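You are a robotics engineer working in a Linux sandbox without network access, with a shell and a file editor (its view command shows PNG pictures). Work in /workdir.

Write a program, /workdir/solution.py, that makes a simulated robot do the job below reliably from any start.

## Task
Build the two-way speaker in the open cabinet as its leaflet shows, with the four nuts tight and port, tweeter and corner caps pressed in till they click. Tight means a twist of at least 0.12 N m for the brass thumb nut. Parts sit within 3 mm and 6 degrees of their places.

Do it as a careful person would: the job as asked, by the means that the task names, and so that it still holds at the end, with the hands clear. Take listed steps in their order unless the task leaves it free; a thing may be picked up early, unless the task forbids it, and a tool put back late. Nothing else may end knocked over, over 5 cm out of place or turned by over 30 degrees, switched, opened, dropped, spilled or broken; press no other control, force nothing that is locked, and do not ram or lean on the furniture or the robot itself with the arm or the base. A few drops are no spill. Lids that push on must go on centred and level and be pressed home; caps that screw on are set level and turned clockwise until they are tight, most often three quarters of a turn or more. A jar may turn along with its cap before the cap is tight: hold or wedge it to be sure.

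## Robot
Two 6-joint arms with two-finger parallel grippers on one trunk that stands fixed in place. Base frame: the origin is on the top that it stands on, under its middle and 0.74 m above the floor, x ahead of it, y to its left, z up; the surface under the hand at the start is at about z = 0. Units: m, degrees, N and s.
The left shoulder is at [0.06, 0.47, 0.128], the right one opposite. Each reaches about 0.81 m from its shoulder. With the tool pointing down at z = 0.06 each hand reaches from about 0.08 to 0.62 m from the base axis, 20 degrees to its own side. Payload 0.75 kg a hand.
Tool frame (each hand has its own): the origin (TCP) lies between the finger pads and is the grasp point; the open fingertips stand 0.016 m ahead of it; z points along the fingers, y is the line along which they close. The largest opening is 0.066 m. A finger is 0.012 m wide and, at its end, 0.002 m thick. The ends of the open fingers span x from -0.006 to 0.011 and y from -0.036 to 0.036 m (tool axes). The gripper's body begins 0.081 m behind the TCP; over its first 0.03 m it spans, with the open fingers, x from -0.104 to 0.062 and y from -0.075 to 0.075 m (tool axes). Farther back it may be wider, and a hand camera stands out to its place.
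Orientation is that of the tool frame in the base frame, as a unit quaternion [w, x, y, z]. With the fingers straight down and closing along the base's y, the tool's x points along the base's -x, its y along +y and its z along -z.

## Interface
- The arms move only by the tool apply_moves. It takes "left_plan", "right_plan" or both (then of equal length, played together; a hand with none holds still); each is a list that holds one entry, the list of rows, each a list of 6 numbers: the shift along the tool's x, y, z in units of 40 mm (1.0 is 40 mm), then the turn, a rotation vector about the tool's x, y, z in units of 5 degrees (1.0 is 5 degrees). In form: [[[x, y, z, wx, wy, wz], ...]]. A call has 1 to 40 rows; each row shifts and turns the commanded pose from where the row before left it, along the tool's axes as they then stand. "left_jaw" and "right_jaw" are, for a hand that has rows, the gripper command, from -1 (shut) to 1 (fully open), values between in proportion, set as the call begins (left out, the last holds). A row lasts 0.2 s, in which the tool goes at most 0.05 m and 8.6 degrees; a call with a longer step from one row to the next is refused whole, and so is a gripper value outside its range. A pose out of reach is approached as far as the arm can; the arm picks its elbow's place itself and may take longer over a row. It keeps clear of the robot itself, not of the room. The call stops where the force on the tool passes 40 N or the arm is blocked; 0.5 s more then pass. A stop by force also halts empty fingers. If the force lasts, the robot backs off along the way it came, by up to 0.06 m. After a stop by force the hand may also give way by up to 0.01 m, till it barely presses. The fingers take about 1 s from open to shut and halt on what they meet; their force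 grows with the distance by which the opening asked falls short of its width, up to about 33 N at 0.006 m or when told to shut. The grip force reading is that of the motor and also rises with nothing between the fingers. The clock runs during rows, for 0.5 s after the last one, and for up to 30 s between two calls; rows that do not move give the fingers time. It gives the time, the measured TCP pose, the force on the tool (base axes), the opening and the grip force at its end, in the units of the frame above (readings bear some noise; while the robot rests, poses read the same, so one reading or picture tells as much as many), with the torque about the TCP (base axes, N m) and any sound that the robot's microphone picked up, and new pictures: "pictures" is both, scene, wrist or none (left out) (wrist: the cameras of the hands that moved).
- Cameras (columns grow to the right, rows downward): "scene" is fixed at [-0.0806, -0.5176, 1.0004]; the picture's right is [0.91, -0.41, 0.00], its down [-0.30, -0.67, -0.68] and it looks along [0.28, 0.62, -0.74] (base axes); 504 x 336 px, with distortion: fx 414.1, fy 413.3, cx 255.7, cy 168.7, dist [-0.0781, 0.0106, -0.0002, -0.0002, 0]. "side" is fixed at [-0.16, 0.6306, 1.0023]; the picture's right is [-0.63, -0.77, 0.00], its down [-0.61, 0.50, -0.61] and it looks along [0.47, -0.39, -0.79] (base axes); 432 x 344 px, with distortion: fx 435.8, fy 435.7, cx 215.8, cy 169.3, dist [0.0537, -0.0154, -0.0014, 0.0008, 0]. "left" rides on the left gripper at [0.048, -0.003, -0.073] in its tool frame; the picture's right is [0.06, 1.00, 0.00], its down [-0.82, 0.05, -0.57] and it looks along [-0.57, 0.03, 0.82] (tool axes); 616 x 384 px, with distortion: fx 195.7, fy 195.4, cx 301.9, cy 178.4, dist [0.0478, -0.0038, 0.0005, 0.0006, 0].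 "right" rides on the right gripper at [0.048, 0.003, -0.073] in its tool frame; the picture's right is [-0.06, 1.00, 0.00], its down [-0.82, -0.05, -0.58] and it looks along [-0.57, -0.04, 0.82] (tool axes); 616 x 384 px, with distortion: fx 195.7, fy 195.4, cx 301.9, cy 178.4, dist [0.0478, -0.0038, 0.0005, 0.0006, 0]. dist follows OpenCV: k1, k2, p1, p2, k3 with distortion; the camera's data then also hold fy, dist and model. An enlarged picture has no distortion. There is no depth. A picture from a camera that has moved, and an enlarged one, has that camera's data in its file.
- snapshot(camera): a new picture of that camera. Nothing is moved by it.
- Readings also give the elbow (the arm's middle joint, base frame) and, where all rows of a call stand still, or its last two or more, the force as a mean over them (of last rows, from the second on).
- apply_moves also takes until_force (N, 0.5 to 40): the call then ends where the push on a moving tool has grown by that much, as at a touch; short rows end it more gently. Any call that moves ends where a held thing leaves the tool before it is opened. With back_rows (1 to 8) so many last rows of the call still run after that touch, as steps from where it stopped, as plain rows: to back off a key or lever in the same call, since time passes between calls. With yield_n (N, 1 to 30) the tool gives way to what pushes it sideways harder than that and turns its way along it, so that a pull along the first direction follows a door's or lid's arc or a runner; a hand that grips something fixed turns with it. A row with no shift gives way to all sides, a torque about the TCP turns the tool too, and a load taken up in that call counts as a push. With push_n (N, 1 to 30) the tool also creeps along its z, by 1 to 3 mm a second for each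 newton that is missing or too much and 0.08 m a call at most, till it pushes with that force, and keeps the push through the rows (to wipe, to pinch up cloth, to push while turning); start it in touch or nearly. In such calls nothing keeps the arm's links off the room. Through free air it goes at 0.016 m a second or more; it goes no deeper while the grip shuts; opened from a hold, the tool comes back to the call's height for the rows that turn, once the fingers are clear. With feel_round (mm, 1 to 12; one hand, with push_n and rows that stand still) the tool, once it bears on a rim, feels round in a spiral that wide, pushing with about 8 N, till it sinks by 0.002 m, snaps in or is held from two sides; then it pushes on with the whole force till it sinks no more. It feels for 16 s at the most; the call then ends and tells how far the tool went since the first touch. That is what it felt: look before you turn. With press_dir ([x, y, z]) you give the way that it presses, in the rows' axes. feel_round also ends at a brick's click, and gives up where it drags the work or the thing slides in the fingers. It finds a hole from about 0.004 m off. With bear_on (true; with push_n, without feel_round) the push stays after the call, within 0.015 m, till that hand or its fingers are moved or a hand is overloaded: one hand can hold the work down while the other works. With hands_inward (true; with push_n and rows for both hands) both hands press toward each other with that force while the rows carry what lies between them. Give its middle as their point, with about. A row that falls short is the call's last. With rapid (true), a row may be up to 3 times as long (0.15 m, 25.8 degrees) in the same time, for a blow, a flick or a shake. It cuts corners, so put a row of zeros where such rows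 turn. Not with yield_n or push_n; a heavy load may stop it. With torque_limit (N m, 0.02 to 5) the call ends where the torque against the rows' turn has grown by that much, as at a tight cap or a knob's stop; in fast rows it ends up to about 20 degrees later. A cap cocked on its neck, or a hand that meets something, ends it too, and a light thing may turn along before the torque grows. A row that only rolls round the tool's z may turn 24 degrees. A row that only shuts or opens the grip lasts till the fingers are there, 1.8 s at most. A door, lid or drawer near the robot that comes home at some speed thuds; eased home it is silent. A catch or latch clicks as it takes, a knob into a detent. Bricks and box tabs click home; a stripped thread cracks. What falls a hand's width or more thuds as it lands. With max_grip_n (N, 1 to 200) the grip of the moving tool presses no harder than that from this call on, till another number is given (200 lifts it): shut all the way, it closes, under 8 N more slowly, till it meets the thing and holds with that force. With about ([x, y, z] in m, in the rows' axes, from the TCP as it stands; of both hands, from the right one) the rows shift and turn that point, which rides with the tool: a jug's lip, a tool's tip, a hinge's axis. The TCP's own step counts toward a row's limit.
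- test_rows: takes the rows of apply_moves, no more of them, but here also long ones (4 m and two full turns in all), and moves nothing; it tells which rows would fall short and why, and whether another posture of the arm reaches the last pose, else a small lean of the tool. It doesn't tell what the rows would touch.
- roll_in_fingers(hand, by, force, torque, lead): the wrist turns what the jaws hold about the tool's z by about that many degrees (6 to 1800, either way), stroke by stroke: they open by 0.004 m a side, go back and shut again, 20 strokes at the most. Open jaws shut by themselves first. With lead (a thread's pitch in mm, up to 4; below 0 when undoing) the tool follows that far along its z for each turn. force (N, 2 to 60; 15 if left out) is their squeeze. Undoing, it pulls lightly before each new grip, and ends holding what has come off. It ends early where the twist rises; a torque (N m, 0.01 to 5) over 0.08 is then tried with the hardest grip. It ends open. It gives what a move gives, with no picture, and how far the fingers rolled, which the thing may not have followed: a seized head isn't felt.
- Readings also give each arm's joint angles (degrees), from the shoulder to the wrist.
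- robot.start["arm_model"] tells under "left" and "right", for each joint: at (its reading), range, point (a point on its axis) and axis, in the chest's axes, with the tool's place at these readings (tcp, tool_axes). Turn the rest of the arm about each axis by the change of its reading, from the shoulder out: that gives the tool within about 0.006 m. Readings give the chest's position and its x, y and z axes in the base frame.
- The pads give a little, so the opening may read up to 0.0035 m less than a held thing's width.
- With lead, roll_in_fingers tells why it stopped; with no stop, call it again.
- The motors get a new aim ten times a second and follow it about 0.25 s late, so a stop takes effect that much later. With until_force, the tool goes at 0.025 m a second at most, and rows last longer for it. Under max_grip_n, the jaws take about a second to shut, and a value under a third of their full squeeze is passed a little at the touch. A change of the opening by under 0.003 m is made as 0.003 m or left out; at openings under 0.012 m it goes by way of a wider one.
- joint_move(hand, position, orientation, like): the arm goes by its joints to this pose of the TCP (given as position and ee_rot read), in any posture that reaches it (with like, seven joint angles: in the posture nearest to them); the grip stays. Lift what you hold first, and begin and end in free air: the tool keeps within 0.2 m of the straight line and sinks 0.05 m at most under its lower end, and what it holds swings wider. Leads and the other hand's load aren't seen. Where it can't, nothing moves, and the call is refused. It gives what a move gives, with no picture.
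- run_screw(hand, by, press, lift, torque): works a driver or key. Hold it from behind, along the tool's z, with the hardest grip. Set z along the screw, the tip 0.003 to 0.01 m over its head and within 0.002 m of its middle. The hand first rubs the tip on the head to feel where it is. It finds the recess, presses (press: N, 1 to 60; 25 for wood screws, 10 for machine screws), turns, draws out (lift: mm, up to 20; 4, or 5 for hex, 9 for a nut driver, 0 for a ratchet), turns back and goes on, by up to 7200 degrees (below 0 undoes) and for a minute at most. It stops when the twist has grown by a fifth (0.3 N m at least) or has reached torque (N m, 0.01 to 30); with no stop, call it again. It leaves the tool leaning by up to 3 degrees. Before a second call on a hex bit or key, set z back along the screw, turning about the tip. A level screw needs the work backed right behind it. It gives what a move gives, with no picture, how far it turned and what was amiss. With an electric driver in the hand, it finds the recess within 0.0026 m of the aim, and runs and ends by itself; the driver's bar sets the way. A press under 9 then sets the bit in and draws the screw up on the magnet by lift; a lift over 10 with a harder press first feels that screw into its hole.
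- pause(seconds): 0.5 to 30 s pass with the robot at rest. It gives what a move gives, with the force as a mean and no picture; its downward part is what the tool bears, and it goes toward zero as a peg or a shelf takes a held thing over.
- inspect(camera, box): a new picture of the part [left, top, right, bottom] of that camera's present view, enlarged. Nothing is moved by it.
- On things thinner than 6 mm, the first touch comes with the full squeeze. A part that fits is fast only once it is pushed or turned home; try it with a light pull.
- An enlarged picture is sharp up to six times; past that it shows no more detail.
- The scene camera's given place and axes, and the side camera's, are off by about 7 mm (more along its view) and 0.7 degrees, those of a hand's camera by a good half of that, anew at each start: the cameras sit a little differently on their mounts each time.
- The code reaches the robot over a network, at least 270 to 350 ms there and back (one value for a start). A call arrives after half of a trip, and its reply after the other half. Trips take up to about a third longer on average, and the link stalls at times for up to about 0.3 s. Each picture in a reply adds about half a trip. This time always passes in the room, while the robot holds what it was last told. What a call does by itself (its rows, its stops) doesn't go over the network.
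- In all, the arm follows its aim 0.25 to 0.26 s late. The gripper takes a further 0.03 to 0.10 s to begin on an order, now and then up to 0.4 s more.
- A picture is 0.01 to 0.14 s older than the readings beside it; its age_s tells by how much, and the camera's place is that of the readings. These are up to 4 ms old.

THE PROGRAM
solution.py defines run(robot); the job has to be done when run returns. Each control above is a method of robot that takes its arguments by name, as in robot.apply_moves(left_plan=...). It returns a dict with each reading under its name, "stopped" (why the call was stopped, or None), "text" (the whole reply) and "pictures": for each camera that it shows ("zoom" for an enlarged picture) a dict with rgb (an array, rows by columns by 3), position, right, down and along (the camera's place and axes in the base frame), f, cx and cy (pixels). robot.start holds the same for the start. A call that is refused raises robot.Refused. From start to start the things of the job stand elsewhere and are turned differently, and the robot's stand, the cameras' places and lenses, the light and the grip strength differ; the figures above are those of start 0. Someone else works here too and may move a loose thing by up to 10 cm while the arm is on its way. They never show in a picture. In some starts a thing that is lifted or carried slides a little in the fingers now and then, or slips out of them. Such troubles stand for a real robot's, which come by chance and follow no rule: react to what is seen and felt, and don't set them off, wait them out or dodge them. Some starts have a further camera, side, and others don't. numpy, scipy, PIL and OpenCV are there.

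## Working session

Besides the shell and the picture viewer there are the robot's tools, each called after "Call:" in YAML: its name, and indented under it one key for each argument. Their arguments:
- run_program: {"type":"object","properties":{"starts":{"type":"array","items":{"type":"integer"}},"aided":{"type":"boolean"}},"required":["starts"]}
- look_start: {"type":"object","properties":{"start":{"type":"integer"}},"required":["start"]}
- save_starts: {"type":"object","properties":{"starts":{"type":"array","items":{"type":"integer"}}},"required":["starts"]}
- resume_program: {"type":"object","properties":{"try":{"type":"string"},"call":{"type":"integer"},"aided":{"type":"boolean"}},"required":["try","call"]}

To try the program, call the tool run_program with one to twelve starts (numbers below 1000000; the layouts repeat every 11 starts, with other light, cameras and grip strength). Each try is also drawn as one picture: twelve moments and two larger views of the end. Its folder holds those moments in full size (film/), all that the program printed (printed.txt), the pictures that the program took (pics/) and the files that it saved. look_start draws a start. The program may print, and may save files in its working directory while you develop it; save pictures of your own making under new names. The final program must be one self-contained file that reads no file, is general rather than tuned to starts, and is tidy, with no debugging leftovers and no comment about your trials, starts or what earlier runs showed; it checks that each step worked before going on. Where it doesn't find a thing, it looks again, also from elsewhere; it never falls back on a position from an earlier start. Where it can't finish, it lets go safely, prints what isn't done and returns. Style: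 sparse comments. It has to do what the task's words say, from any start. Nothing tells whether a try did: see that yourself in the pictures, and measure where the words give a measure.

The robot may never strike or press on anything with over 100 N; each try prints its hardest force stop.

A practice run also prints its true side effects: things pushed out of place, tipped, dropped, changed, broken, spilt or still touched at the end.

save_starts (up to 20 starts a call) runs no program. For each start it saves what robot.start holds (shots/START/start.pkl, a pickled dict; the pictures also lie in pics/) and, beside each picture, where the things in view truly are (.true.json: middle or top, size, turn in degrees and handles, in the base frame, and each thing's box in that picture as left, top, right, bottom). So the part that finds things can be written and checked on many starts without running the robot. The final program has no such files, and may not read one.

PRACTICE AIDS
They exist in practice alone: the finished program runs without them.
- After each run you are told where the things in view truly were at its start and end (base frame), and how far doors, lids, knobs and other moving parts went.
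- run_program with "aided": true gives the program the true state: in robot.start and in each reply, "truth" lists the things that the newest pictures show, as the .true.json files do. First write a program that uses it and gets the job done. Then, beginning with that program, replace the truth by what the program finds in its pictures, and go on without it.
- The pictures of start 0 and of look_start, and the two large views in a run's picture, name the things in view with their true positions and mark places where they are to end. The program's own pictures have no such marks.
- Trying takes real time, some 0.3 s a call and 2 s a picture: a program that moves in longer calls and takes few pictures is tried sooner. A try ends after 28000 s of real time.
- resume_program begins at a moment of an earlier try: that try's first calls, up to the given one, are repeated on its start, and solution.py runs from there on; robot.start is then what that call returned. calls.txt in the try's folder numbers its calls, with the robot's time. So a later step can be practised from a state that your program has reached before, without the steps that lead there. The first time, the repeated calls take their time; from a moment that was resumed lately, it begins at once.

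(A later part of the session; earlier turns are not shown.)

Call:
run_program:
  starts: [1,2,8]

```text
start 1: the program ran to its end; ended at 2014 s after 1085 calls; force stops 0; side effects: none; picture: runs/021_start1/film.png
truly, at the start (base frame, m): open speaker cabinet middle [0.24, 0.206, 0.049], turned 93.0 degrees; crossover board middle [0.255, 0.019, 0.013], turned -94.0 degrees; wooden brace middle [0.488, 0.292, 0.015], turned 71.0 degrees; damping block middle [0.491, 0.172, 0.015], turned -7.0 degrees; damping block middle [0.274, -0.098, 0.015], turned -74.0 degrees; speaker baffle middle [0.245, 0.438, 0.026], turned 176.0 degrees; square woofer middle [0.357, 0.036, 0.028], turned -90.0 degrees; orange washer middle [0.523, -0.165, 0.003], turned 76.0 degrees; orange washer middle [0.192, 0.029, 0.003], turned -102.0 degrees; orange washer middle [0.461, -0.099, 0.003], turned -127.0 degrees; orange washer middle [0.195, -0.09, 0.003], turned 52.0 degrees; port tube middle [0.617, -0.078, 0.024], turned 8.0 degrees; dome tweeter middle [0.38, -0.129, 0.014], turned -141.0 degrees; brass thumb nut middle [0.518, -0.117, 0.006], turned 24.0 degrees; grey corner cap middle [0.384, 0.249, 0.007], turned -146.0 degrees; brass thumb nut middle [0.406, 0.12, 0.006], turned 42.0 degrees
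truly, at the end (base frame, m): open speaker cabinet middle [0.242, 0.204, 0.049], turned 93.0 degrees; crossover board middle [0.29, 0.206, 0.026], turned -87.0 degrees; wooden brace middle [0.23, 0.204, 0.063], turned 93.0 degrees; damping block middle [0.185, 0.174, 0.024], turned 93.0 degrees; damping block middle [0.18, 0.226, 0.024], turned 93.0 degrees; speaker baffle middle [0.242, 0.204, 0.094], turned 94.0 degrees; square woofer middle [0.282, 0.207, 0.075], turned -87.0 degrees; orange washer middle [0.322, 0.171, 0.094], turned -68.0 degrees; orange washer middle [0.247, 0.167, 0.094], turned -146.0 degrees; orange washer middle [0.318, 0.247, 0.094], turned 177.0 degrees; port tube middle [0.179, 0.232, 0.073], turned 27.0 degrees; dome tweeter middle [0.182, 0.172, 0.089], turned -138.0 degrees; brass thumb nut middle [0.242, 0.242, 0.103], turned 79.0 degrees; grey corner cap middle [0.146, 0.138, 0.096], turned 96.0 degrees; brass thumb nut middle [0.318, 0.247, 0.103], turned 134.0 degrees; grey corner cap middle [0.345, 0.15, 0.096], turned 51.0 degrees
DONE

start 2: the program ran to its end; ended at 2435 s after 1322 calls; force stops 0; side effects: none; picture: runs/021_start2/film.png
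truly, at the start (base frame, m): open speaker cabinet middle [0.35, 0.198, 0.049], turned -90.0 degrees; crossover board middle [0.124, -0.151, 0.013], turned 4.0 degrees; wooden brace middle [0.295, 0.49, 0.015], turned 171.0 degrees; damping block middle [0.611, -0.114, 0.015], turned -157.0 degrees; damping block middle [0.485, 0.053, 0.015], turned -95.0 degrees; speaker baffle middle [0.325, 0.366, 0.026], turned -96.0 degrees; square woofer middle [0.335, 0.045, 0.028], turned -54.0 degrees; orange washer middle [0.241, 0.097, 0.003], turned -31.0 degrees; orange washer middle [0.469, 0.003, 0.003], turned 84.0 degrees; orange washer middle [0.254, -0.165, 0.003], turned -127.0 degrees; orange washer middle [0.488, -0.18, 0.003], turned 66.0 degrees; port tube middle [0.363, -0.18, 0.024], turned -68.0 degrees; dome tweeter middle [0.216, -0.082, 0.014], turned -93.0 degrees; brass thumb nut middle [0.462, -0.101, 0.006], turned -41.0 degrees; grey corner cap middle [0.503, 0.388, 0.007], turned -158.0 degrees; brass thumb nut middle [0.326, -0.066, 0.006], turned -162.0 degrees
truly, at the end (base frame, m): open speaker cabinet middle [0.35, 0.2, 0.049], turned -90.0 degrees; crossover board middle [0.302, 0.2, 0.026], turned 90.0 degrees; wooden brace middle [0.363, 0.2, 0.063], turned 90.0 degrees; damping block middle [0.41, 0.176, 0.024], turned -90.0 degrees; damping block middle [0.41, 0.228, 0.024], turned -90.0 degrees; speaker baffle middle [0.35, 0.201, 0.094], turned -90.0 degrees; square woofer middle [0.311, 0.201, 0.075], turned -90.0 degrees; orange washer middle [0.272, 0.238, 0.094], turned 14.0 degrees; orange washer middle [0.272, 0.162, 0.094], turned 16.0 degrees; orange washer middle [0.348, 0.238, 0.094], turned 24.0 degrees; orange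 washer middle [0.348, 0.163, 0.094], turned -118.0 degrees; port tube middle [0.412, 0.169, 0.073], turned -23.0 degrees; dome tweeter middle [0.412, 0.229, 0.089], turned -107.0 degrees; brass thumb nut middle [0.348, 0.163, 0.103], turned 46.0 degrees; grey corner cap middle [0.45, 0.141, 0.096], turned 142.0 degrees; brass thumb nut middle [0.348, 0.239, 0.103], turned -30.0 degrees
DONE

start 8: the program ran to its end; ended at 2419 s after 1300 calls; force stops 4, the hardest at 42 N; side effects: none; picture: runs/021_start8/film.png
truly, at the start (base frame, m): open speaker cabinet middle [0.318, 0.188, 0.049], turned 92.0 degrees; crossover board middle [0.357, -0.172, 0.013], turned 3.0 degrees; wooden brace middle [0.089, 0.258, 0.015], turned 80.0 degrees; damping block middle [0.481, 0.072, 0.015], turned -87.0 degrees; damping block middle [0.494, -0.007, 0.015], turned -108.0 degrees; speaker baffle middle [0.361, 0.401, 0.025], turned -6.0 degrees; square woofer middle [0.357, 0.022, 0.028], turned -91.0 degrees; orange washer middle [0.122, -0.031, 0.003], turned -177.0 degrees; orange washer middle [0.201, 0.017, 0.003], turned -56.0 degrees; orange washer middle [0.135, 0.065, 0.003], turned -159.0 degrees; orange washer middle [0.206, -0.054, 0.003], turned -157.0 degrees; port tube middle [0.336, -0.085, 0.024], turned -63.0 degrees; dome tweeter middle [0.523, -0.119, 0.014], turned -79.0 degrees; brass thumb nut middle [0.087, 0.026, 0.006], turned 155.0 degrees; grey corner cap middle [0.244, 0.472, 0.007], turned -110.0 degrees; brass thumb nut middle [0.506, 0.127, 0.006], turned -142.0 degrees
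truly, at the end (base frame, m): open speaker cabinet middle [0.279, 0.175, 0.049], turned 93.0 degrees; crossover board middle [0.327, 0.178, 0.026], turned 93.0 degrees; wooden brace middle [0.267, 0.174, 0.063], turned 93.0 degrees; damping block middle [0.22, 0.145, 0.024], turned -87.0 degrees; damping block middle [0.218, 0.197, 0.024], turned 93.0 degrees; speaker baffle middle [0.278, 0.174, 0.094], turned 93.0 degrees; square woofer middle [0.318, 0.176, 0.075], turned -86.0 degrees; orange washer middle [0.353, 0.216, 0.094], turned -53.0 degrees; orange washer middle [0.358, 0.14, 0.094], turned -27.0 degrees; orange washer middle [0.282, 0.136, 0.094], turned 174.0 degrees; orange washer middle [0.278, 0.213, 0.094], turned -120.0 degrees; port tube middle [0.214, 0.203, 0.073], turned -45.0 degrees; dome tweeter middle [0.218, 0.143, 0.089], turned -61.0 degrees; brass thumb nut middle [0.358, 0.141, 0.103], turned 47.0 degrees; grey corner cap middle [0.382, 0.121, 0.096], turned -150.0 degrees; brass thumb nut middle [0.354, 0.216, 0.103], turned -61.0 degrees
DONE
```

```bash
cd /workdir && ls && wc -l src/*.py && ls runs | tail -20
```

```text
__pycache__
build.sh
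dev
pics
runs
shots
solution.py
src
start0
  103 src/p0_geo.py
  195 src/p1_arm.py
  192 src/p2_view.py
  247 src/p3_parts.py
  104 src/p3b_spots.py
  231 src/p4_bench.py
  205 src/p5_scout.py
  217 src/p6_hands.py
  251 src/p7_build.py
 1745 total
010_start1
010_start3
010_start5
010_start6
010_start8
010_start9
011_start7
012_start0
013_start0
014_start0
014_start7
015_start0
016_start0
017_start0
018_start0
019_start0
020_start0
021_start1
021_start2
021_start8
```

```bash
cd /workdir && cat src/p0_geo.py src/p1_arm.py
```

```text
"""Builds the two-way speaker. Lengths are in mm, angles in radians, poses are 4x4 matrices."""
import cv2
import numpy as np
from scipy.optimize import least_squares
from scipy.spatial.transform import Rotation

DEG = np.pi / 180
UP = np.array([0., 0., 1.])


class Trouble(Exception):
    """The job can't go on."""


class Setback(Trouble):
    """A step did not work, and can be tried again."""


# ---------------------------------------------------------------- geometry

def rot(vector):
    return cv2.Rodrigues(np.array(vector, float))[0]


def rotvec(R):
    sine = np.array([R[2, 1] - R[1, 2], R[0, 2] - R[2, 0], R[1, 0] - R[0, 1]]) / 2
    if np.trace(R) < 0:
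        return Rotation.from_matrix(R).as_rotvec()
    return unit(sine) * np.arctan2(norm(sine), (np.trace(R) - 1) / 2)


def turn(axis, angle):
    i, j = (axis + 1) % 3, (axis + 2) % 3
    R = np.eye(3)
    R[i, i] = R[j, j] = np.cos(angle)
    R[j, i] = np.sin(angle)
    R[i, j] = -R[j, i]
    return R


def pose(p=(0, 0, 0), R=None):
    T = np.eye(4)
    T[:3, 3] = p
    if R is not None:
        T[:3, :3] = R
    return T


def flat(x, y, z=0., yaw=0.):
    return pose((x, y, z), turn(2, yaw))


def inv(T):
    return pose(-T[:3, :3].T @ T[:3, 3], T[:3, :3].T)


def app(T, points):
    return np.asarray(points, float) @ T[:3, :3].T + T[:3, 3]


def shifted(T, by):
    return pose(T[:3, 3] + by, T[:3, :3])


def nudged(T, step):
    """T moved by a shift and a turn along its own axes."""
    return T @ pose(step[:3], rot(step[3:]))


def gap(A, B):
    """The step that nudges A into B."""
    D = inv(A) @ B
    return np.r_[D[:3, 3], rotvec(D[:3, :3])]


def norm(v):
    return np.linalg.norm(v, axis=-1)


def unit(v):
    return v / (norm(v)[..., None] + 1e-12)


def wrap(angle, period=2 * np.pi):
    return (angle + period / 2) % period - period / 2


def yaw_of(T):
    return np.arctan2(T[1, 0] - T[0, 1], T[0, 0] + T[1, 1])


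def tilt_of(T):
    return np.arccos(np.clip(T[2, 2], -1, 1))


def levelled(T):
    return flat(T[0, 3], T[1, 3], 0, yaw_of(T))


def downward(yaw, pitch=0.):
    """Fingers down; the camera sits on the side opposite to yaw, and pitch swings the tips toward it."""
    return turn(2, yaw) @ np.diag([-1., 1., -1.]) @ turn(1, pitch)


# ---------------------------------------------------------------- arm

UPPER_ARM = np.array([59.55, 0., 300.])
FOREARM, HAND = 300., 200.
JOINT_RANGE = np.array([[-172, -100, 14, -100, 12, -172], [172, 67, 172, 100, 123, 172]]) * DEG
STIFFNESS = np.array([43., 265., 227., 10., 37., 10.]) * 1000
FULL_OPENING = 66.
TIP = 16.


def camera_pose(picture):
    U, _, V = np.linalg.svd(np.array([picture["right"], picture["down"], picture["along"]]).T)
    return pose(np.array(picture["position"]) * 1000, U @ V)


class Arm:
    """One arm. Poses are true ones: the readings corrected by the calibrated base and joint offsets."""

    def __init__(self, robot, side):
        self.robot, self.side = robot, side
        self.sign = 1 if side == "left" else -1
        self.shoulder = np.array([60., 470. * self.sign, 128.])
        self.base, self.offset = np.eye(4), np.zeros(6)
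        self.mount_samples = []
        self.sounds = ""
        self.read(robot.start)
        self.mount = self.stated_mount.copy()
        self.command = self.q.copy()
        self.held, self.grip, self.table = None, None, None

    def chain(self, q):
        """Tool pose and Jacobian."""
        m = self.sign
        R1 = turn(2, -m * q[0])
        R2 = R1 @ turn(1, q[1])
        R3 = R2 @ turn(1, q[2])
        R4 = R3 @ turn(2, -m * q[3])
        R5 = R4 @ turn(1, q[4])
        elbow = self.shoulder + R2 @ UPPER_ARM
        wrist = elbow + FOREARM * R3[:, 2]
        tcp = wrist + HAND * R5[:, 2]
        axes = np.array([-m * UP, R1[:, 1], R1[:, 1], -m * R3[:, 2], R4[:, 1], -m * R5[:, 2]])
        levers = tcp - np.array([self.shoulder, self.shoulder, elbow, wrist, wrist, wrist])
        return pose(tcp, R5 @ turn(2, -m * q[5])), np.r_[np.cross(axes, levers).T, axes.T]

    def angles(self, T):
        w = T[:3, 3] - HAND * T[:3, 2] - self.shoulder
        upper, crook = norm(UPPER_ARM), np.arctan2(UPPER_ARM[0], UPPER_ARM[2])
        bend = np.arccos(np.clip((w @ w - upper ** 2 - FOREARM ** 2) / (2 * upper * FOREARM), -1, 1))
        swing = np.arctan2(w[1], w[0])
        lift = np.arctan2(norm(w[:2]), w[2]) - np.arctan2(FOREARM * np.sin(bend), upper + FOREARM * np.cos(bend))
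        M = (turn(2, swing) @ turn(1, lift + bend)).T @ T[:3, :3]
        return np.array([-self.sign * swing, lift - crook, bend + crook, -self.sign * np.arctan2(M[1, 2], M[0, 2]),
                         np.arccos(np.clip(M[2, 2], -1, 1)), -self.sign * np.arctan2(M[2, 1], -M[2, 0])])

    def joints(self, T):
        return self.angles(inv(self.base) @ T) - self.offset

    def place(self, q):
        return self.base @ self.chain(q + self.offset)[0]

    def reaches(self, T, spare=0.):
        q = self.joints(T)
        stretched = min(q[2], q[2] + self.offset[2]) < 22 * DEG + spare
        return not stretched and bool(((q > JOINT_RANGE[0] + spare) & (q < JOINT_RANGE[1] - spare)).all())

    def bearing(self, point):
        return np.arctan2(point[1] - self.shoulder[1], point[0] - self.shoulder[0])

    @property
    def tool(self):
        return self.place(self.q)

    def read(self, reply):
        q = np.array(reply[self.side + "_joint angles"])[[0, 1, 3, 4, 5, 6]] * DEG
        w, x, y, z = reply[self.side + "_ee_rot"]
        seen = pose(np.array(reply[self.side + "_position"]) * 1000, Rotation.from_quat([x, y, z, w]).as_matrix())
        T, J = self.chain(q)
        miss = np.r_[seen[:3, 3] - T[:3, 3], rotvec(seen[:3, :3] @ T[:3, :3].T)]
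        weight = 1 / np.array([.12] * 3 + [.06 * DEG] * 3)
        self.q = q + np.linalg.lstsq(np.r_[J * weight[:, None], np.eye(6) / (.045 * DEG)],
                                     np.r_[miss * weight, np.zeros(6)], rcond=None)[0]
        self.opening = reply[self.side + "_opening"] * 1000
        self.reply = reply
        self.sounds += str(reply.get("heard") or "")
        if self.side in reply["pictures"]:
            self.mount_samples.append(inv(self.chain(self.q)[0]) @ camera_pose(reply["pictures"][self.side]))
            first = self.mount_samples[0]
            self.stated_mount = nudged(first, np.mean([gap(first, M) for M in self.mount_samples], 0))

    def play(self, q):
        """Friction makes each joint trail its command: the middle and half the width of that lag."""
        far = (norm(self.chain(q)[0][:2, 3] - self.shoulder[:2]) - 350) / 100
        return (np.array([0, -.545 - .41 * far, .07 + .175 * far, 0, -.1 * far, 0]) * DEG,
                np.array([.14, .85 + .18 * far, .39, .16, .22, .17]) * DEG)

    def resync(self):
        self.command = self.q + self.play(self.q)[0]

    def send(self, commands, opening=None, **options):
        """Plays joint commands, one row each. Returns why the robot stopped, if it did."""
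        rows, before = [], self.chain(self.command)[0]
        for previous, command in zip([self.command] + commands, commands):
            step = gap(before, self.chain(command)[0])
            parts = int(max(norm(step[:3]) / 46, norm(step[3:]) / (8 * DEG))) + 1
            for k in range(1, parts + 1):
                after = self.chain(previous + (command - previous) * k / parts)[0]
                step = gap(before, after)
                rows.append(np.round(np.r_[step[:3] / 40, step[3:] / (5 * DEG)], 6).tolist())
                before = after
        if opening is not None:
            options[self.side + "_jaw"] = float(np.clip(2 * opening / FULL_OPENING - 1, -1, 1))
        self.command = commands[-1]
        return self.run_rows(rows, options)

    def run_rows(self, rows, options):
        for k in range(0, len(rows), 40):
            self.read(self.robot.apply_moves(**{self.side + "_plan": [rows[k:k + 40]]}, **options))
            if self.reply["stopped"]:
                self.resync()
                if self.held and "left the tool" in self.reply["stopped"]:
                    raise Setback(f"the {self.held.kind.name} slipped out of the fingers")
                return self.reply["stopped"]
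        return None

    def drive(self, path, rest=0, free=True, **options):
        """Follows joint positions, taking up the play wherever a joint turns back."""
        start, at, command = self.q.copy(), self.q.copy(), self.command.copy()
        way, commands = np.zeros(6), []
        for q in path:
            moves = abs(q - at) > .04 * DEG
            way[moves] = np.sign(q - at)[moves]
            at[moves] = q[moves]
            middle, half = self.play(q)
            command = np.where(way != 0, at + middle + way * half, command)
            commands.append(command)
        stopped = self.send(commands + [command] * rest, **options)
        if free and not stopped:
            middle, half = self.play(self.q)
            lag = np.clip(self.command - self.q, middle - half, middle + half)
            moved = (way != 0) & (abs(self.q - start) > .12 * DEG)
            self.command = self.q + np.where(moved, middle + way * half, lag)
        return stopped

    def along(self, poses, **options):
        return self.drive([self.joints(T) for T in poses], **options)

    def line(self, goal, pace=15., **options):
        return self.along(between(self.tool, goal, pace), **options)

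    def settle(self, goal, point=(0, 0, TIP), within=.6, drop=5., tries=4):
        """Brings a point that rides with the tool to its place. Returns the sideways miss.

        The joints follow best while they keep their direction, so every trim is part of a slow descent."""
        for attempt in range(tries):
            for height, pace in ((drop, 5.), (drop * .45, .9), (0, .8)):
                if self.line(shifted(goal, height * UP), pace, rest=1):
                    return np.inf
            miss = app(goal, point) - app(self.tool, point)
            log('  settle', miss, (self.q - self.joints(goal)) / DEG, self.q / DEG)
            if norm(miss[:2]) < within * (1 + .2 * attempt):
                break
            drop = min(drop, 4.)
        return norm(miss[:2])

    def press(self, force, rows=6, rest=2):
        """Bears straight down with about that many newtons more than now."""
        J = self.chain(self.q + self.offset)[1]
        extra = J[:3].T @ (-force * UP) / STIFFNESS
        return self.send([self.command + extra * min(k / rows, 1) for k in range(1, rows + rest + 1)])

    def roll(self, angle, pace, **options):
        """Turns the last joint alone, clockwise as seen from behind the hand, by at most pace in a row."""
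        count = int(abs(angle) / pace) + 1
        rows = [[0, 0, 0, 0, 0, float(angle / count / (5 * DEG))]] * count
        self.command = self.command - [0, 0, 0, 0, 0, self.sign * angle]
        return self.run_rows(rows, options)

    def relax(self):
        """Takes the load off whatever the hand bears on."""
        neutral = self.q + self.play(self.q)[0]
        self.send([self.command + (neutral - self.command) * k / 3 for k in (1, 2, 3)])

    def jaws(self, opening, **options):
        return self.send([self.command], opening=opening, **options)


def between(A, B, pace):
    """Poses on the straight way from A to B, at most pace mm apart."""
    spin = rotvec(A[:3, :3].T @ B[:3, :3])
    count = int(max(norm(B[:3, 3] - A[:3, 3]) / pace, norm(spin) / (min(pace / 3, 6) * DEG))) + 1
    return [pose(A[:3, 3] + (B[:3, 3] - A[:3, 3]) * k / count, A[:3, :3] @ rot(spin * k / count))
            for k in range(1, count + 1)]
```

```bash
cd /workdir && cat src/p2_view.py src/p3_parts.py
```

```text
# ---------------------------------------------------------------- pictures and edge fitting

class View:
    """A picture and where it was taken from."""

    def __init__(self, picture, arm=None):
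        self.image = picture["rgb"]
        self.size = np.array(self.image.shape[1::-1])
        self.f = np.array([picture["f"], picture.get("fy", picture["f"])])
        self.centre = np.array([picture["cx"], picture["cy"]], float)
        self.k = np.array(picture.get("dist", np.zeros(5)), float)
        self.stated = camera_pose(picture)
        self.arm, self.blurs, self.screens = arm, {}, []
        if arm:
            self.opening = arm.opening

    @property
    def q(self):
        return self.arm.angles(self.stated @ inv(self.arm.stated_mount))

    @property
    def tool(self):
        return self.arm.place(self.q)

    @property
    def eye(self):
        return self.tool @ self.arm.mount if self.arm else self.stated

    def blurred(self, sigma):
        sigma = 2 ** max(round(np.log2(sigma / .8)), 0) * .8
        if sigma not in self.blurs:
            self.blurs[sigma] = cv2.GaussianBlur(self.image.astype(np.float32), (0, 0), sigma)
        return self.blurs[sigma]

    def sample(self, pixels, sigma):
        grid = pixels.astype(np.float32).reshape(-1, pixels.shape[-2], 2)
        colours = cv2.remap(self.blurred(sigma), grid, None, cv2.INTER_LINEAR, borderMode=cv2.BORDER_REPLICATE)
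        return colours.reshape(pixels.shape[:-1] + (3,))

    def project(self, X):
        z = np.maximum(X[..., 2], 1.)
        x, y = X[..., 0] / z, X[..., 1] / z
        if self.k.any():
            k, r = self.k, np.minimum(x * x + y * y, 6)
            gain = 1 + k[0] * r + k[1] * r * r
            x, y = (x * gain + 2 * k[2] * x * y + k[3] * (r + 2 * x * x),
                    y * gain + k[2] * (r + 2 * y * y) + 2 * k[3] * x * y)
        return np.stack([x, y], -1) * self.f + self.centre

    def hide(self, points):
        """Notes that something with these corners stands in the way."""
        self.screens.append(app(inv(self.eye), points))

    def shows(self, X, past_fingers=True):
        """Which points, given in the camera's frame, are in the picture and behind neither fingers nor screens."""
        pixels = self.project(X)
        seen = (X[..., 2] > 20) & (pixels > 2).all(-1) & (pixels < self.size - 3).all(-1)
        outlines = list(self.screens)
        if self.arm and past_fingers:
            outlines += [app(inv(self.arm.mount), finger_outline(self.opening, side)) for side in (-1, 1)]
        slope = X[..., :2] / np.maximum(X[..., 2:], 1.)
        for corners in outlines:
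            hull = cv2.convexHull((corners[:, :2] / corners[:, 2:]).astype(np.float32))[:, 0]
            sides = unit(np.roll(hull, -1, 0) - hull)
            normals = np.c_[sides[:, 1], -sides[:, 0]]
            seen &= (slope @ normals.T - (hull * normals).sum(1)).max(-1) > (.012 if self.arm else .002)
        return seen


def finger_outline(opening, side):
    points = np.array([[8.2, 0, 16], [8.2, 1.6, 16], [-1.8, 0, 16], [-30, 6, -58], [15.6, 18, -21],
                       [15.6, 250, -21], [-30, 250, -58], [15, 6, -58]])
    return (points + [0, opening / 2, 0]) * [1, side, 1]


def image_frame(view, T, edges):
    """Pixels of edge points, the normals that point to their inner side, and the tangents."""
    X = app(T, edges[:, :3])
    pixels = view.project(X)
    tangents = unit(view.project(X + .1 * edges[:, 3:6] @ T[:3, :3].T) - pixels)
    normals = np.c_[-tangents[:, 1], tangents[:, 0]]
    inward = view.project(X + .1 * edges[:, 6:9] @ T[:3, :3].T) - pixels
    return pixels, normals * np.where((normals * inward).sum(1) < 0, -1, 1)[:, None], tangents


def contrast(change, edges):
    """Colour change across edges: along each edge's own colour direction, or in any direction if it has none."""
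    wanted = edges[:, None, 9:12]
    return np.where(wanted.any(-1), (change * wanted).sum(-1), norm(change) / 1.7)


def visible_edges(view, T, model):
    edges = model(inv(T)[:3, 3])
    return edges[view.shows(app(T, edges[:, :3]), getattr(model, "past_fingers", True))]


def find_edges(view, T, edges, reach):
    """The best edge within reach pixels of each point, and whether there is one."""
    pixels, normals, tangents = image_frame(view, T, edges)
    step = max(1., reach / 8)
    count = int(np.ceil(reach / step)) + 2
    offsets = np.arange(-count, count + 1) * step
    scan = pixels[:, None] + offsets[:, None] * normals[:, None]
    profile = sum(view.sample(scan + k * step * tangents[:, None], .8 * step) for k in (-1.5, 0, 1.5)) / 3
    strength = contrast(profile[:, 2:] - profile[:, :-2], edges)
    middle = strength[:, 1:-1]
    peaks = (middle >= strength[:, 2:]) & (middle >= strength[:, :-2]) & (middle > 2.5)
    merit = np.sqrt(np.clip(middle, 0, 40)) * peaks * np.exp(-.8 * (offsets[2:-2] / reach) ** 2)
    rows, best = np.arange(len(edges)), merit.argmax(1) + 1
    a, b, c = strength[rows, best - 1], strength[rows, best], strength[rows, best + 1]
    found = offsets[best + 1] + step * np.clip(.5 * (a - c) / np.minimum(a - 2 * b + c, -1e-6), -1, 1)
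    return pixels + found[:, None] * normals, normals, merit.max(1) > 0


class Fit:
    """A pose, the share of the model's edges that were found there, and how firmly they fix it."""

    def __init__(self, T, share=0., count=0, information=None):
        self.T, self.share, self.count, self.information = T, share, count, information


def fit(views, model, guess, spread, reach=3., frames=None, start=None):
    """Lays a model's edges onto the pictures. spread is how far the pose may stray from the guess, per axis."""
    frames = frames or [inv(view.eye) for view in views]
    T, prior = guess if start is None else start, np.diag(1 / np.asarray(spread, float) ** 2)
    for width in (reach, reach / 2, reach / 4, 0, 0):
        matches, total = [], 0
        for view, frame in zip(views, frames):
            edges = visible_edges(view, frame @ T, model)
            if len(edges) < 4:
                continue
            scale = view.f[0] / np.median(app(frame @ T, edges[:, :3])[:, 2])
            span = max(width * scale, .45 * scale, 2.)
            found, normals, good = find_edges(view, frame @ T, edges, span)
            matches.append((view, frame, edges[good, :3], found[good], normals[good], span, max(.7, .25 * scale)))
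            total += len(edges)
        if sum(len(match[2]) for match in matches) < 8:
            return Fit(T)
        for _ in range(3):
            information, pull, inliers = np.zeros((6, 6)), np.zeros(6), 0
            for view, frame, points, found, normals, span, slack in matches:
                C = frame @ T
                X = app(C, points)
                pixels = view.project(X)
                miss = ((found - pixels) * normals).sum(1)
                slope = np.stack([((view.project(X + .1 * C[:3, k]) - pixels) * normals).sum(1) * 10
                                  for k in range(3)], 1)
                J = np.c_[slope, np.cross(points, slope)]
                weight = 1 / (1 + (miss / max(slack * .6, span / 5)) ** 2) / slack ** 2
                information += J.T @ (J * weight[:, None])
                pull += J.T @ (miss * weight)
                inliers += int((abs(miss) < slack).sum())
            T = nudged(T, np.linalg.solve(information + prior, pull - prior @ gap(guess, T)))
    return Fit(T, inliers / total, inliers, information)


def hunt(view, model, guess, spread, frame=None, keep=3, draws=700):
    """A random search for poses whose edges show in the picture. Returns the few best ones."""
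    frame = inv(view.eye) if frame is None else frame
    edges = visible_edges(view, frame @ guess, model)
    if len(edges) < 8:
        return [guess]
    edges = edges[::len(edges) // 110 + 1]
    scale = view.f[0] / np.median(app(frame @ guess, edges[:, :3])[:, 2])
    stray = max(max(spread[:2]), spread[5] * norm(edges[:, :2]).mean() * (spread[5] > 0))
    random, steps, C = np.random.default_rng(0), np.zeros((1, 6)), frame @ guess
    for shrink in (1, .4, .2, .1):
        blur = float(np.clip(stray * shrink * scale / 5, 1, 2.5 * scale + 1))
        noise = random.normal(size=(draws * (2 if shrink == 1 else 1), 6)) * spread * shrink
        steps = np.r_[steps, steps[random.integers(len(steps), size=len(noise))] + noise]
        turns = (C[:3, :3] @ Rotation.from_rotvec(steps[:, 3:]).as_matrix()).astype(np.float32)
        X = (turns @ edges[:, :3].T).transpose(2, 0, 1) + app(C, steps[:, :3])
        pixels = view.project(X)
        tangents = unit(view.project(X + .1 * (turns @ edges[:, 3:6].T).transpose(2, 0, 1)) - pixels)
        inward = view.project(X + .1 * (turns @ edges[:, 6:9].T).transpose(2, 0, 1)) - pixels
        across = unit(inward - tangents * (inward * tangents).sum(-1, keepdims=True)) * 1.2 * blur
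        change = view.sample(pixels + across, blur) - view.sample(pixels - across, blur)
        merit = np.tanh(contrast(change, edges) / 14).mean(0) - .01 * ((steps / spread) ** 2).sum(1) / 2
        steps = steps[np.argsort(-merit)[:20]]
    poses = []
    for T in (nudged(guess, step) for step in steps):
        if all(norm(app(T, edges[:, :3]) - app(other, edges[:, :3])).max() > 1.5 for other in poses):
            poses.append(T)
    return poses[:keep]


def locate(views, model, guess, spread, reach=2., frames=None):
    spread = np.asarray(spread, float)
    starts = [guess] + hunt(views[0], model, guess, spread, frames and frames[0])
    return max((fit(views, model, guess, spread, reach, frames, T) for T in starts), key=lambda found: found.share)


# ---------------------------------------------------------------- the parts

# An edge is a row: point, tangent, inward direction, and the colour change on going inward (zero: any change).
ANY = np.zeros(3)
LIGHTER = np.array([.33, .34, .33])
YELLOWER = np.array([.9, .3, -1.2])
REDDER = np.array([1., -.3, -.8])
GREENER = np.array([-1., 1., -.3])

PINS = [(x, y) for y in (-100., 100.) for x in (-60., 60.)]
STUDS = [(x, y - 40) for y in (-38., 38.) for x in (-38., 38.)]
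WOOFER_HOLE, TWEETER_HOLE, PORT_HOLE = (0., -40.), (-28., 62.), (32., 62.)
FRONT = 88.8


def segment(a, b, inward, tint, count):
    a, b = np.array(a, float), np.array(b, float)
    points = a + (np.arange(count)[:, None] + .5) / count * (b - a)
    return np.c_[points, np.tile(np.r_[unit(b - a), inward, tint], (count, 1))]


def rim(shape, z, tint, at=(0, 0), count=32, trim=0.):
    """The edge of a level disc (shape is its radius) or rectangle (its half sides)."""
    if np.isscalar(shape):
        angles = np.arange(count) * 2 * np.pi / count
        out = np.c_[np.cos(angles), np.sin(angles), np.zeros(count)]
        edges = np.c_[shape * out, np.cross(UP, out), -out, np.tile(tint, (count, 1))]
    else:
        x, y = shape
        across = max(int(count * x / (x + y) / 2), 3)
        edges = np.vstack([segment((trim - x, s * y, 0), (x - trim, s * y, 0), (0, -s, 0), tint, across)
                           for s in (-1, 1)] +
                          [segment((s * x, trim - y, 0), (s * x, y - trim, 0), (-s, 0, 0), tint,
                                   max(count // 2 - across, 3)) for s in (-1, 1)])
    edges[:, :3] += (*at, z)
    return edges


def facing(edges, eye):
    """Whether the outer side of the upright wall at each edge is turned to the eye."""
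    return ((eye - edges[:, :3]) * edges[:, 6:9]).sum(1) < 0


def flanks(radius, bottom, top, eye, tint, at=(0, 0), count=5):
    """The two sides of an upright cylinder's outline."""
    to_eye = eye[:2] - at
    if norm(to_eye) < radius + .35 * abs(eye[2] - top) * min(1, 3 / (top - bottom)):
        return np.zeros((0, 12))
    angles = np.arctan2(to_eye[1], to_eye[0]) + np.array([-1, 1]) * np.arccos(radius / norm(to_eye))
    return np.vstack([segment((*(at + radius * out), bottom), (*(at + radius * out), top), (*-out, 0), tint, count)
                      for out in np.c_[np.cos(angles), np.sin(angles)]])


def solid(shape, bottom, top, eye, tint, at=(0, 0), count=32, trim=0., crease=False):
    """The outline of a disc or box, and if asked the crease between its top and its sides."""
    upper, lower = rim(shape, top, tint, at, count, trim), rim(shape, bottom, tint, at, count, trim)
    near = facing(upper, eye)
    upper[near, 9:12] = ANY
    edges = [upper if crease else upper[~near], lower[near]]
    if np.isscalar(shape) and top - bottom > 4:
        edges.append(flanks(shape, bottom, top, eye, tint, at, 3))
    return np.vstack(edges)


def rounded(shape, height, radius, eye, tint):
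    """The outline of a box with rounded edges."""
    edges = solid(np.subtract(shape, radius), radius, height - radius, eye, tint, count=64, trim=1)
    inward = unit(np.cross(edges[:, 3:6], eye - edges[:, :3]))
    inward *= np.sign((inward * (UP * height / 2 - edges[:, :3])).sum(1))[:, None]
    edges[:, :3] -= radius * inward
    edges[:, 6:9] = inward
    return edges


def covered(edges, eye, shape, z, at=(0, 0)):
    """Whether the sight line to each edge passes through a level disc or rectangle above it."""
    points = edges[:, :3]
    hit = points[:, :2] + (eye - points)[:, :2] * (z - points[:, 2:]) / (eye[2] - points[:, 2:]) - at
    inside = norm(hit) < shape if np.isscalar(shape) else (abs(hit) < shape).all(1)
    return inside & (points[:, 2] < z)


def beside(edges, eye, shape, z, at=(0, 0)):
    return edges[~covered(edges, eye, shape, z, at)]


def bore(radius, bottom, top, eye, tint, at=(0, 0), count=32):
    """The outline of what is seen through a hole."""
    upper, lower = rim(radius, top, tint, at, count), rim(radius, bottom, tint, at, count)
    return np.vstack([upper[facing(upper, eye)], lower[covered(lower, eye, radius - .1, top, at)]])


def finger_edges(opening):
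    def model(eye):
        edges = []
        for side in (-1, 1):
            half = opening / 2
            edges += [segment((8.23, side * (half + 1.53), 16), (15.4, side * (half + 17.5), -20), (-1, 0, 0),
                              -LIGHTER, 16),
                      segment((8.23, side * (half - .07), 16), (-1.8, side * (half - .07), 16), (0, side, 0),
                              -LIGHTER, 8),
                      segment((-1.8, side * (half - .07), 16), (-16.04, side * (half + 3.93), -24), (0, side, 0),
                              -LIGHTER, 16)]
        return np.vstack(edges)
    model.past_fingers = False
    return model


def cabinet_rim(eye):
    return np.vstack([rim((69.9, 109.8), 80, YELLOWER, count=80, trim=12), rim((61., 101.), 80, -LIGHTER, count=80, trim=12)])


def cabinet_edges(eye):
    inner = []
    for side in (-1, 1):
        inner += [rim(6.2, 12, -YELLOWER, (side * 39, -48), 12),
                  rim((21.1, 33.1), 14.6, -LIGHTER, (side * 26, 60), 20, 3),
                  rim((24.2, 36.2), 14.6, LIGHTER, (side * 26, 60), 20, 5)]
    inner = np.vstack(inner)
    return np.vstack([cabinet_rim(eye), inner[covered(inner, eye, (60, 100), 80)]])


def baffle_edges(eye):
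    holes = [(40., WOOFER_HOLE, 48), (17.5, TWEETER_HOLE, 24), (16.4, PORT_HOLE, 24)]
    return np.vstack([solid((70., 110.), 0, 8, eye, -YELLOWER, count=72, trim=4)] +
                     [bore(radius, 0, 8, eye, YELLOWER, at, count) for radius, at, count in holes])


def board_edges(eye):
    plate = np.vstack([solid((46., 28.), 0, 1.6, eye, GREENER, count=64, trim=2)] +
                      [bore(3.26, 0, 1.6, eye, -GREENER, (x, 0), 12) for x in (-39, 39)])
    return np.vstack([beside(beside(plate, eye, 18, 24.5), eye, 18, 13), solid(17., 22.65, 24.5, eye, ANY)])


def block_edges(eye):
    return rounded((20, 32), 30, 2.5, eye, .5 * LIGHTER - .6 * YELLOWER)


def brace_edges(eye):
    return rounded((60.5, 6), 30, 2.3, eye, REDDER)


def tweeter_edges(eye):
    lower = rim(24.95, 15.5, ANY)
    return np.vstack([rim(24.95, 22.5, -YELLOWER), lower[facing(lower, eye)], rim(14.85, 23.5, -LIGHTER)])


def port_edges(eye):
    tube = np.vstack([solid(15.7, 1, 37, eye, -LIGHTER), flanks(15.7, 4, 24, eye, -LIGHTER)])
    throat = rim(13.4, 44.2, YELLOWER)
    return np.vstack([rim(20.93, 48.1, -YELLOWER), beside(tube, eye, 22, 40), throat[~facing(throat, eye)]])


def woofer_edges(eye):
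    return np.vstack([beside(rim((46.9, 46.9), 45, ANY, count=64, trim=2), eye, 42.5, 49),
                      solid(41.75, 45, 49, eye, -LIGHTER), beside(rim(32.6, 45.2, YELLOWER), eye, 12, 52)] +
                     [rim(3.33, 45, ANY, (x, y + 40), 12) for x, y in STUDS])


def washer_edges(eye):
    return np.vstack([solid(8., 0, 5, eye, REDDER, crease=True), rim(3.3, 5, -LIGHTER, count=12)])


def nut_edges(eye):
    return np.vstack([solid(10.6, 3.2, 12, eye, .7 * YELLOWER + .4 * LIGHTER, crease=True), rim(2.8, 12, -LIGHTER, count=12)])


def cap_edges(eye):
    return solid(9., 0, 12.1, eye, -YELLOWER)


def stud_edges(eye):
    centre, angles = UP * 105.5, np.linspace(-1.3, 1.3, 14)[:, None]
    side = unit(np.cross(UP, eye))
    out = np.cos(angles) * unit(np.cross(eye - centre, side)) + np.sin(angles) * side
    tip = np.c_[centre + 2.5 * out, unit(np.cross(eye - centre, out)), -out, np.zeros((14, 3))]
    return np.vstack([tip, flanks(2.5, 97, 105.5, eye, ANY, count=9)])


def pin_edges(eye):
    shoulder = rim(3., 94.8, ANY, count=20)
    return np.vstack([rim(1.7, 97, ANY, count=16), shoulder[~facing(shoulder, eye)], flanks(3., 89, 94.8, eye, ANY)])


class Kind:
    """shape is a radius or two half sides. It looks the same after a turn by period (0: after any turn).

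    The fingertips take it at hold, closing along that frame's y on a part of it that is width wide."""

    def __init__(self, name, shape, height, edges=None, period=0., count=0, hold=None, width=0.):
        self.name, self.shape, self.height, self.edges, self.period = name, shape, height, edges, period
        self.count, self.hold, self.width = count, hold, width

    def turns(self, fine=15 * DEG):
        return np.arange(0, 2 * np.pi - 1e-6, self.period or fine)


CABINET = Kind("cabinet", (70, 110), 97, cabinet_edges, 2 * np.pi)
BAFFLE = Kind("baffle", (70, 110), 28, baffle_edges, 2 * np.pi, 1, flat(-17, 21.9, 1.6, 15.35 * DEG), 48.3)
WOOFER = Kind("woofer", (47, 47), 56, woofer_edges, np.pi / 2, 1, flat(0, 0, 36), 20)
BOARD = Kind("crossover", (46, 28), 25, board_edges, np.pi, 1, flat(0, 0, 16), 34)
BLOCK = Kind("damping block", (20, 32), 30, block_edges, np.pi, 2, flat(0, 0, 22.5, np.pi / 2), 40)
BRACE = Kind("brace", (60.5, 6), 30, brace_edges, np.pi, 1, flat(0, 0, 19), 12)
TWEETER = Kind("tweeter", 25., 27, tweeter_edges, 0, 1, flat(0, 0, 17), 50)
PORT = Kind("port", 21., 48, port_edges, 0, 1, flat(0, 0, 42), 42)
NUT = Kind("thumb nut", 10.6, 12, nut_edges, 0, 4, flat(0, 0, 5), 21.2)
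WASHER = Kind("washer", 8., 5, washer_edges, 0, 4, flat(0, 0, 1.2), 16)
CAP = Kind("corner cap", 9., 13, cap_edges, 0, 4, flat(0, 0, 4.5), 18)
KIT = [BAFFLE, WOOFER, BOARD, BLOCK, BRACE, TWEETER, PORT, NUT, WASHER, CAP]


def plain(model):
    """The model for any background: its edges may change colour in any way."""
    return lambda eye: model(eye) * (np.arange(12) < 9)


def moved(model, T):
    """The model of something that stands at T."""
    def placed(eye):
        edges = model(app(inv(T), eye))
        return np.c_[app(T, edges[:, :3]), edges[:, 3:6] @ T[:3, :3].T, edges[:, 6:9] @ T[:3, :3].T, edges[:, 9:]]
    return placed


class Thing:
    def __init__(self, kind, T, view=None):
        self.kind, self.T, self.view = kind, T, view
        self.height, self.failed = kind.height, []

    def corners(self, T=None, margin=0.):
        """Points round its foot and its top."""
        shape = np.add(self.kind.shape, margin)
        ring = rim(shape, 0, ANY, count=8)[:, :2] * 1.08 if np.isscalar(shape) else \
            np.array([(x, y) for x in (-1, 0, 1) for y in (-1, 0, 1) if x or y]) * shape
        return app(self.T if T is None else T, [(x, y, z) for z in (0, self.height) for x, y in ring])

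    def distance(self, points):
        local, shape = app(inv(self.T), points), self.kind.shape
        if np.isscalar(shape):
            aside = norm(local[..., :2]) - shape
        else:
            beyond = abs(local[..., :2]) - shape
            aside = norm(np.maximum(beyond, 0)) + np.minimum(beyond.max(-1), 0)
        above = np.maximum(local[..., 2] - self.height, -local[..., 2])
        return np.hypot(np.maximum(aside, 0), np.maximum(above, 0)) + np.minimum(np.maximum(aside, above), 0)
```

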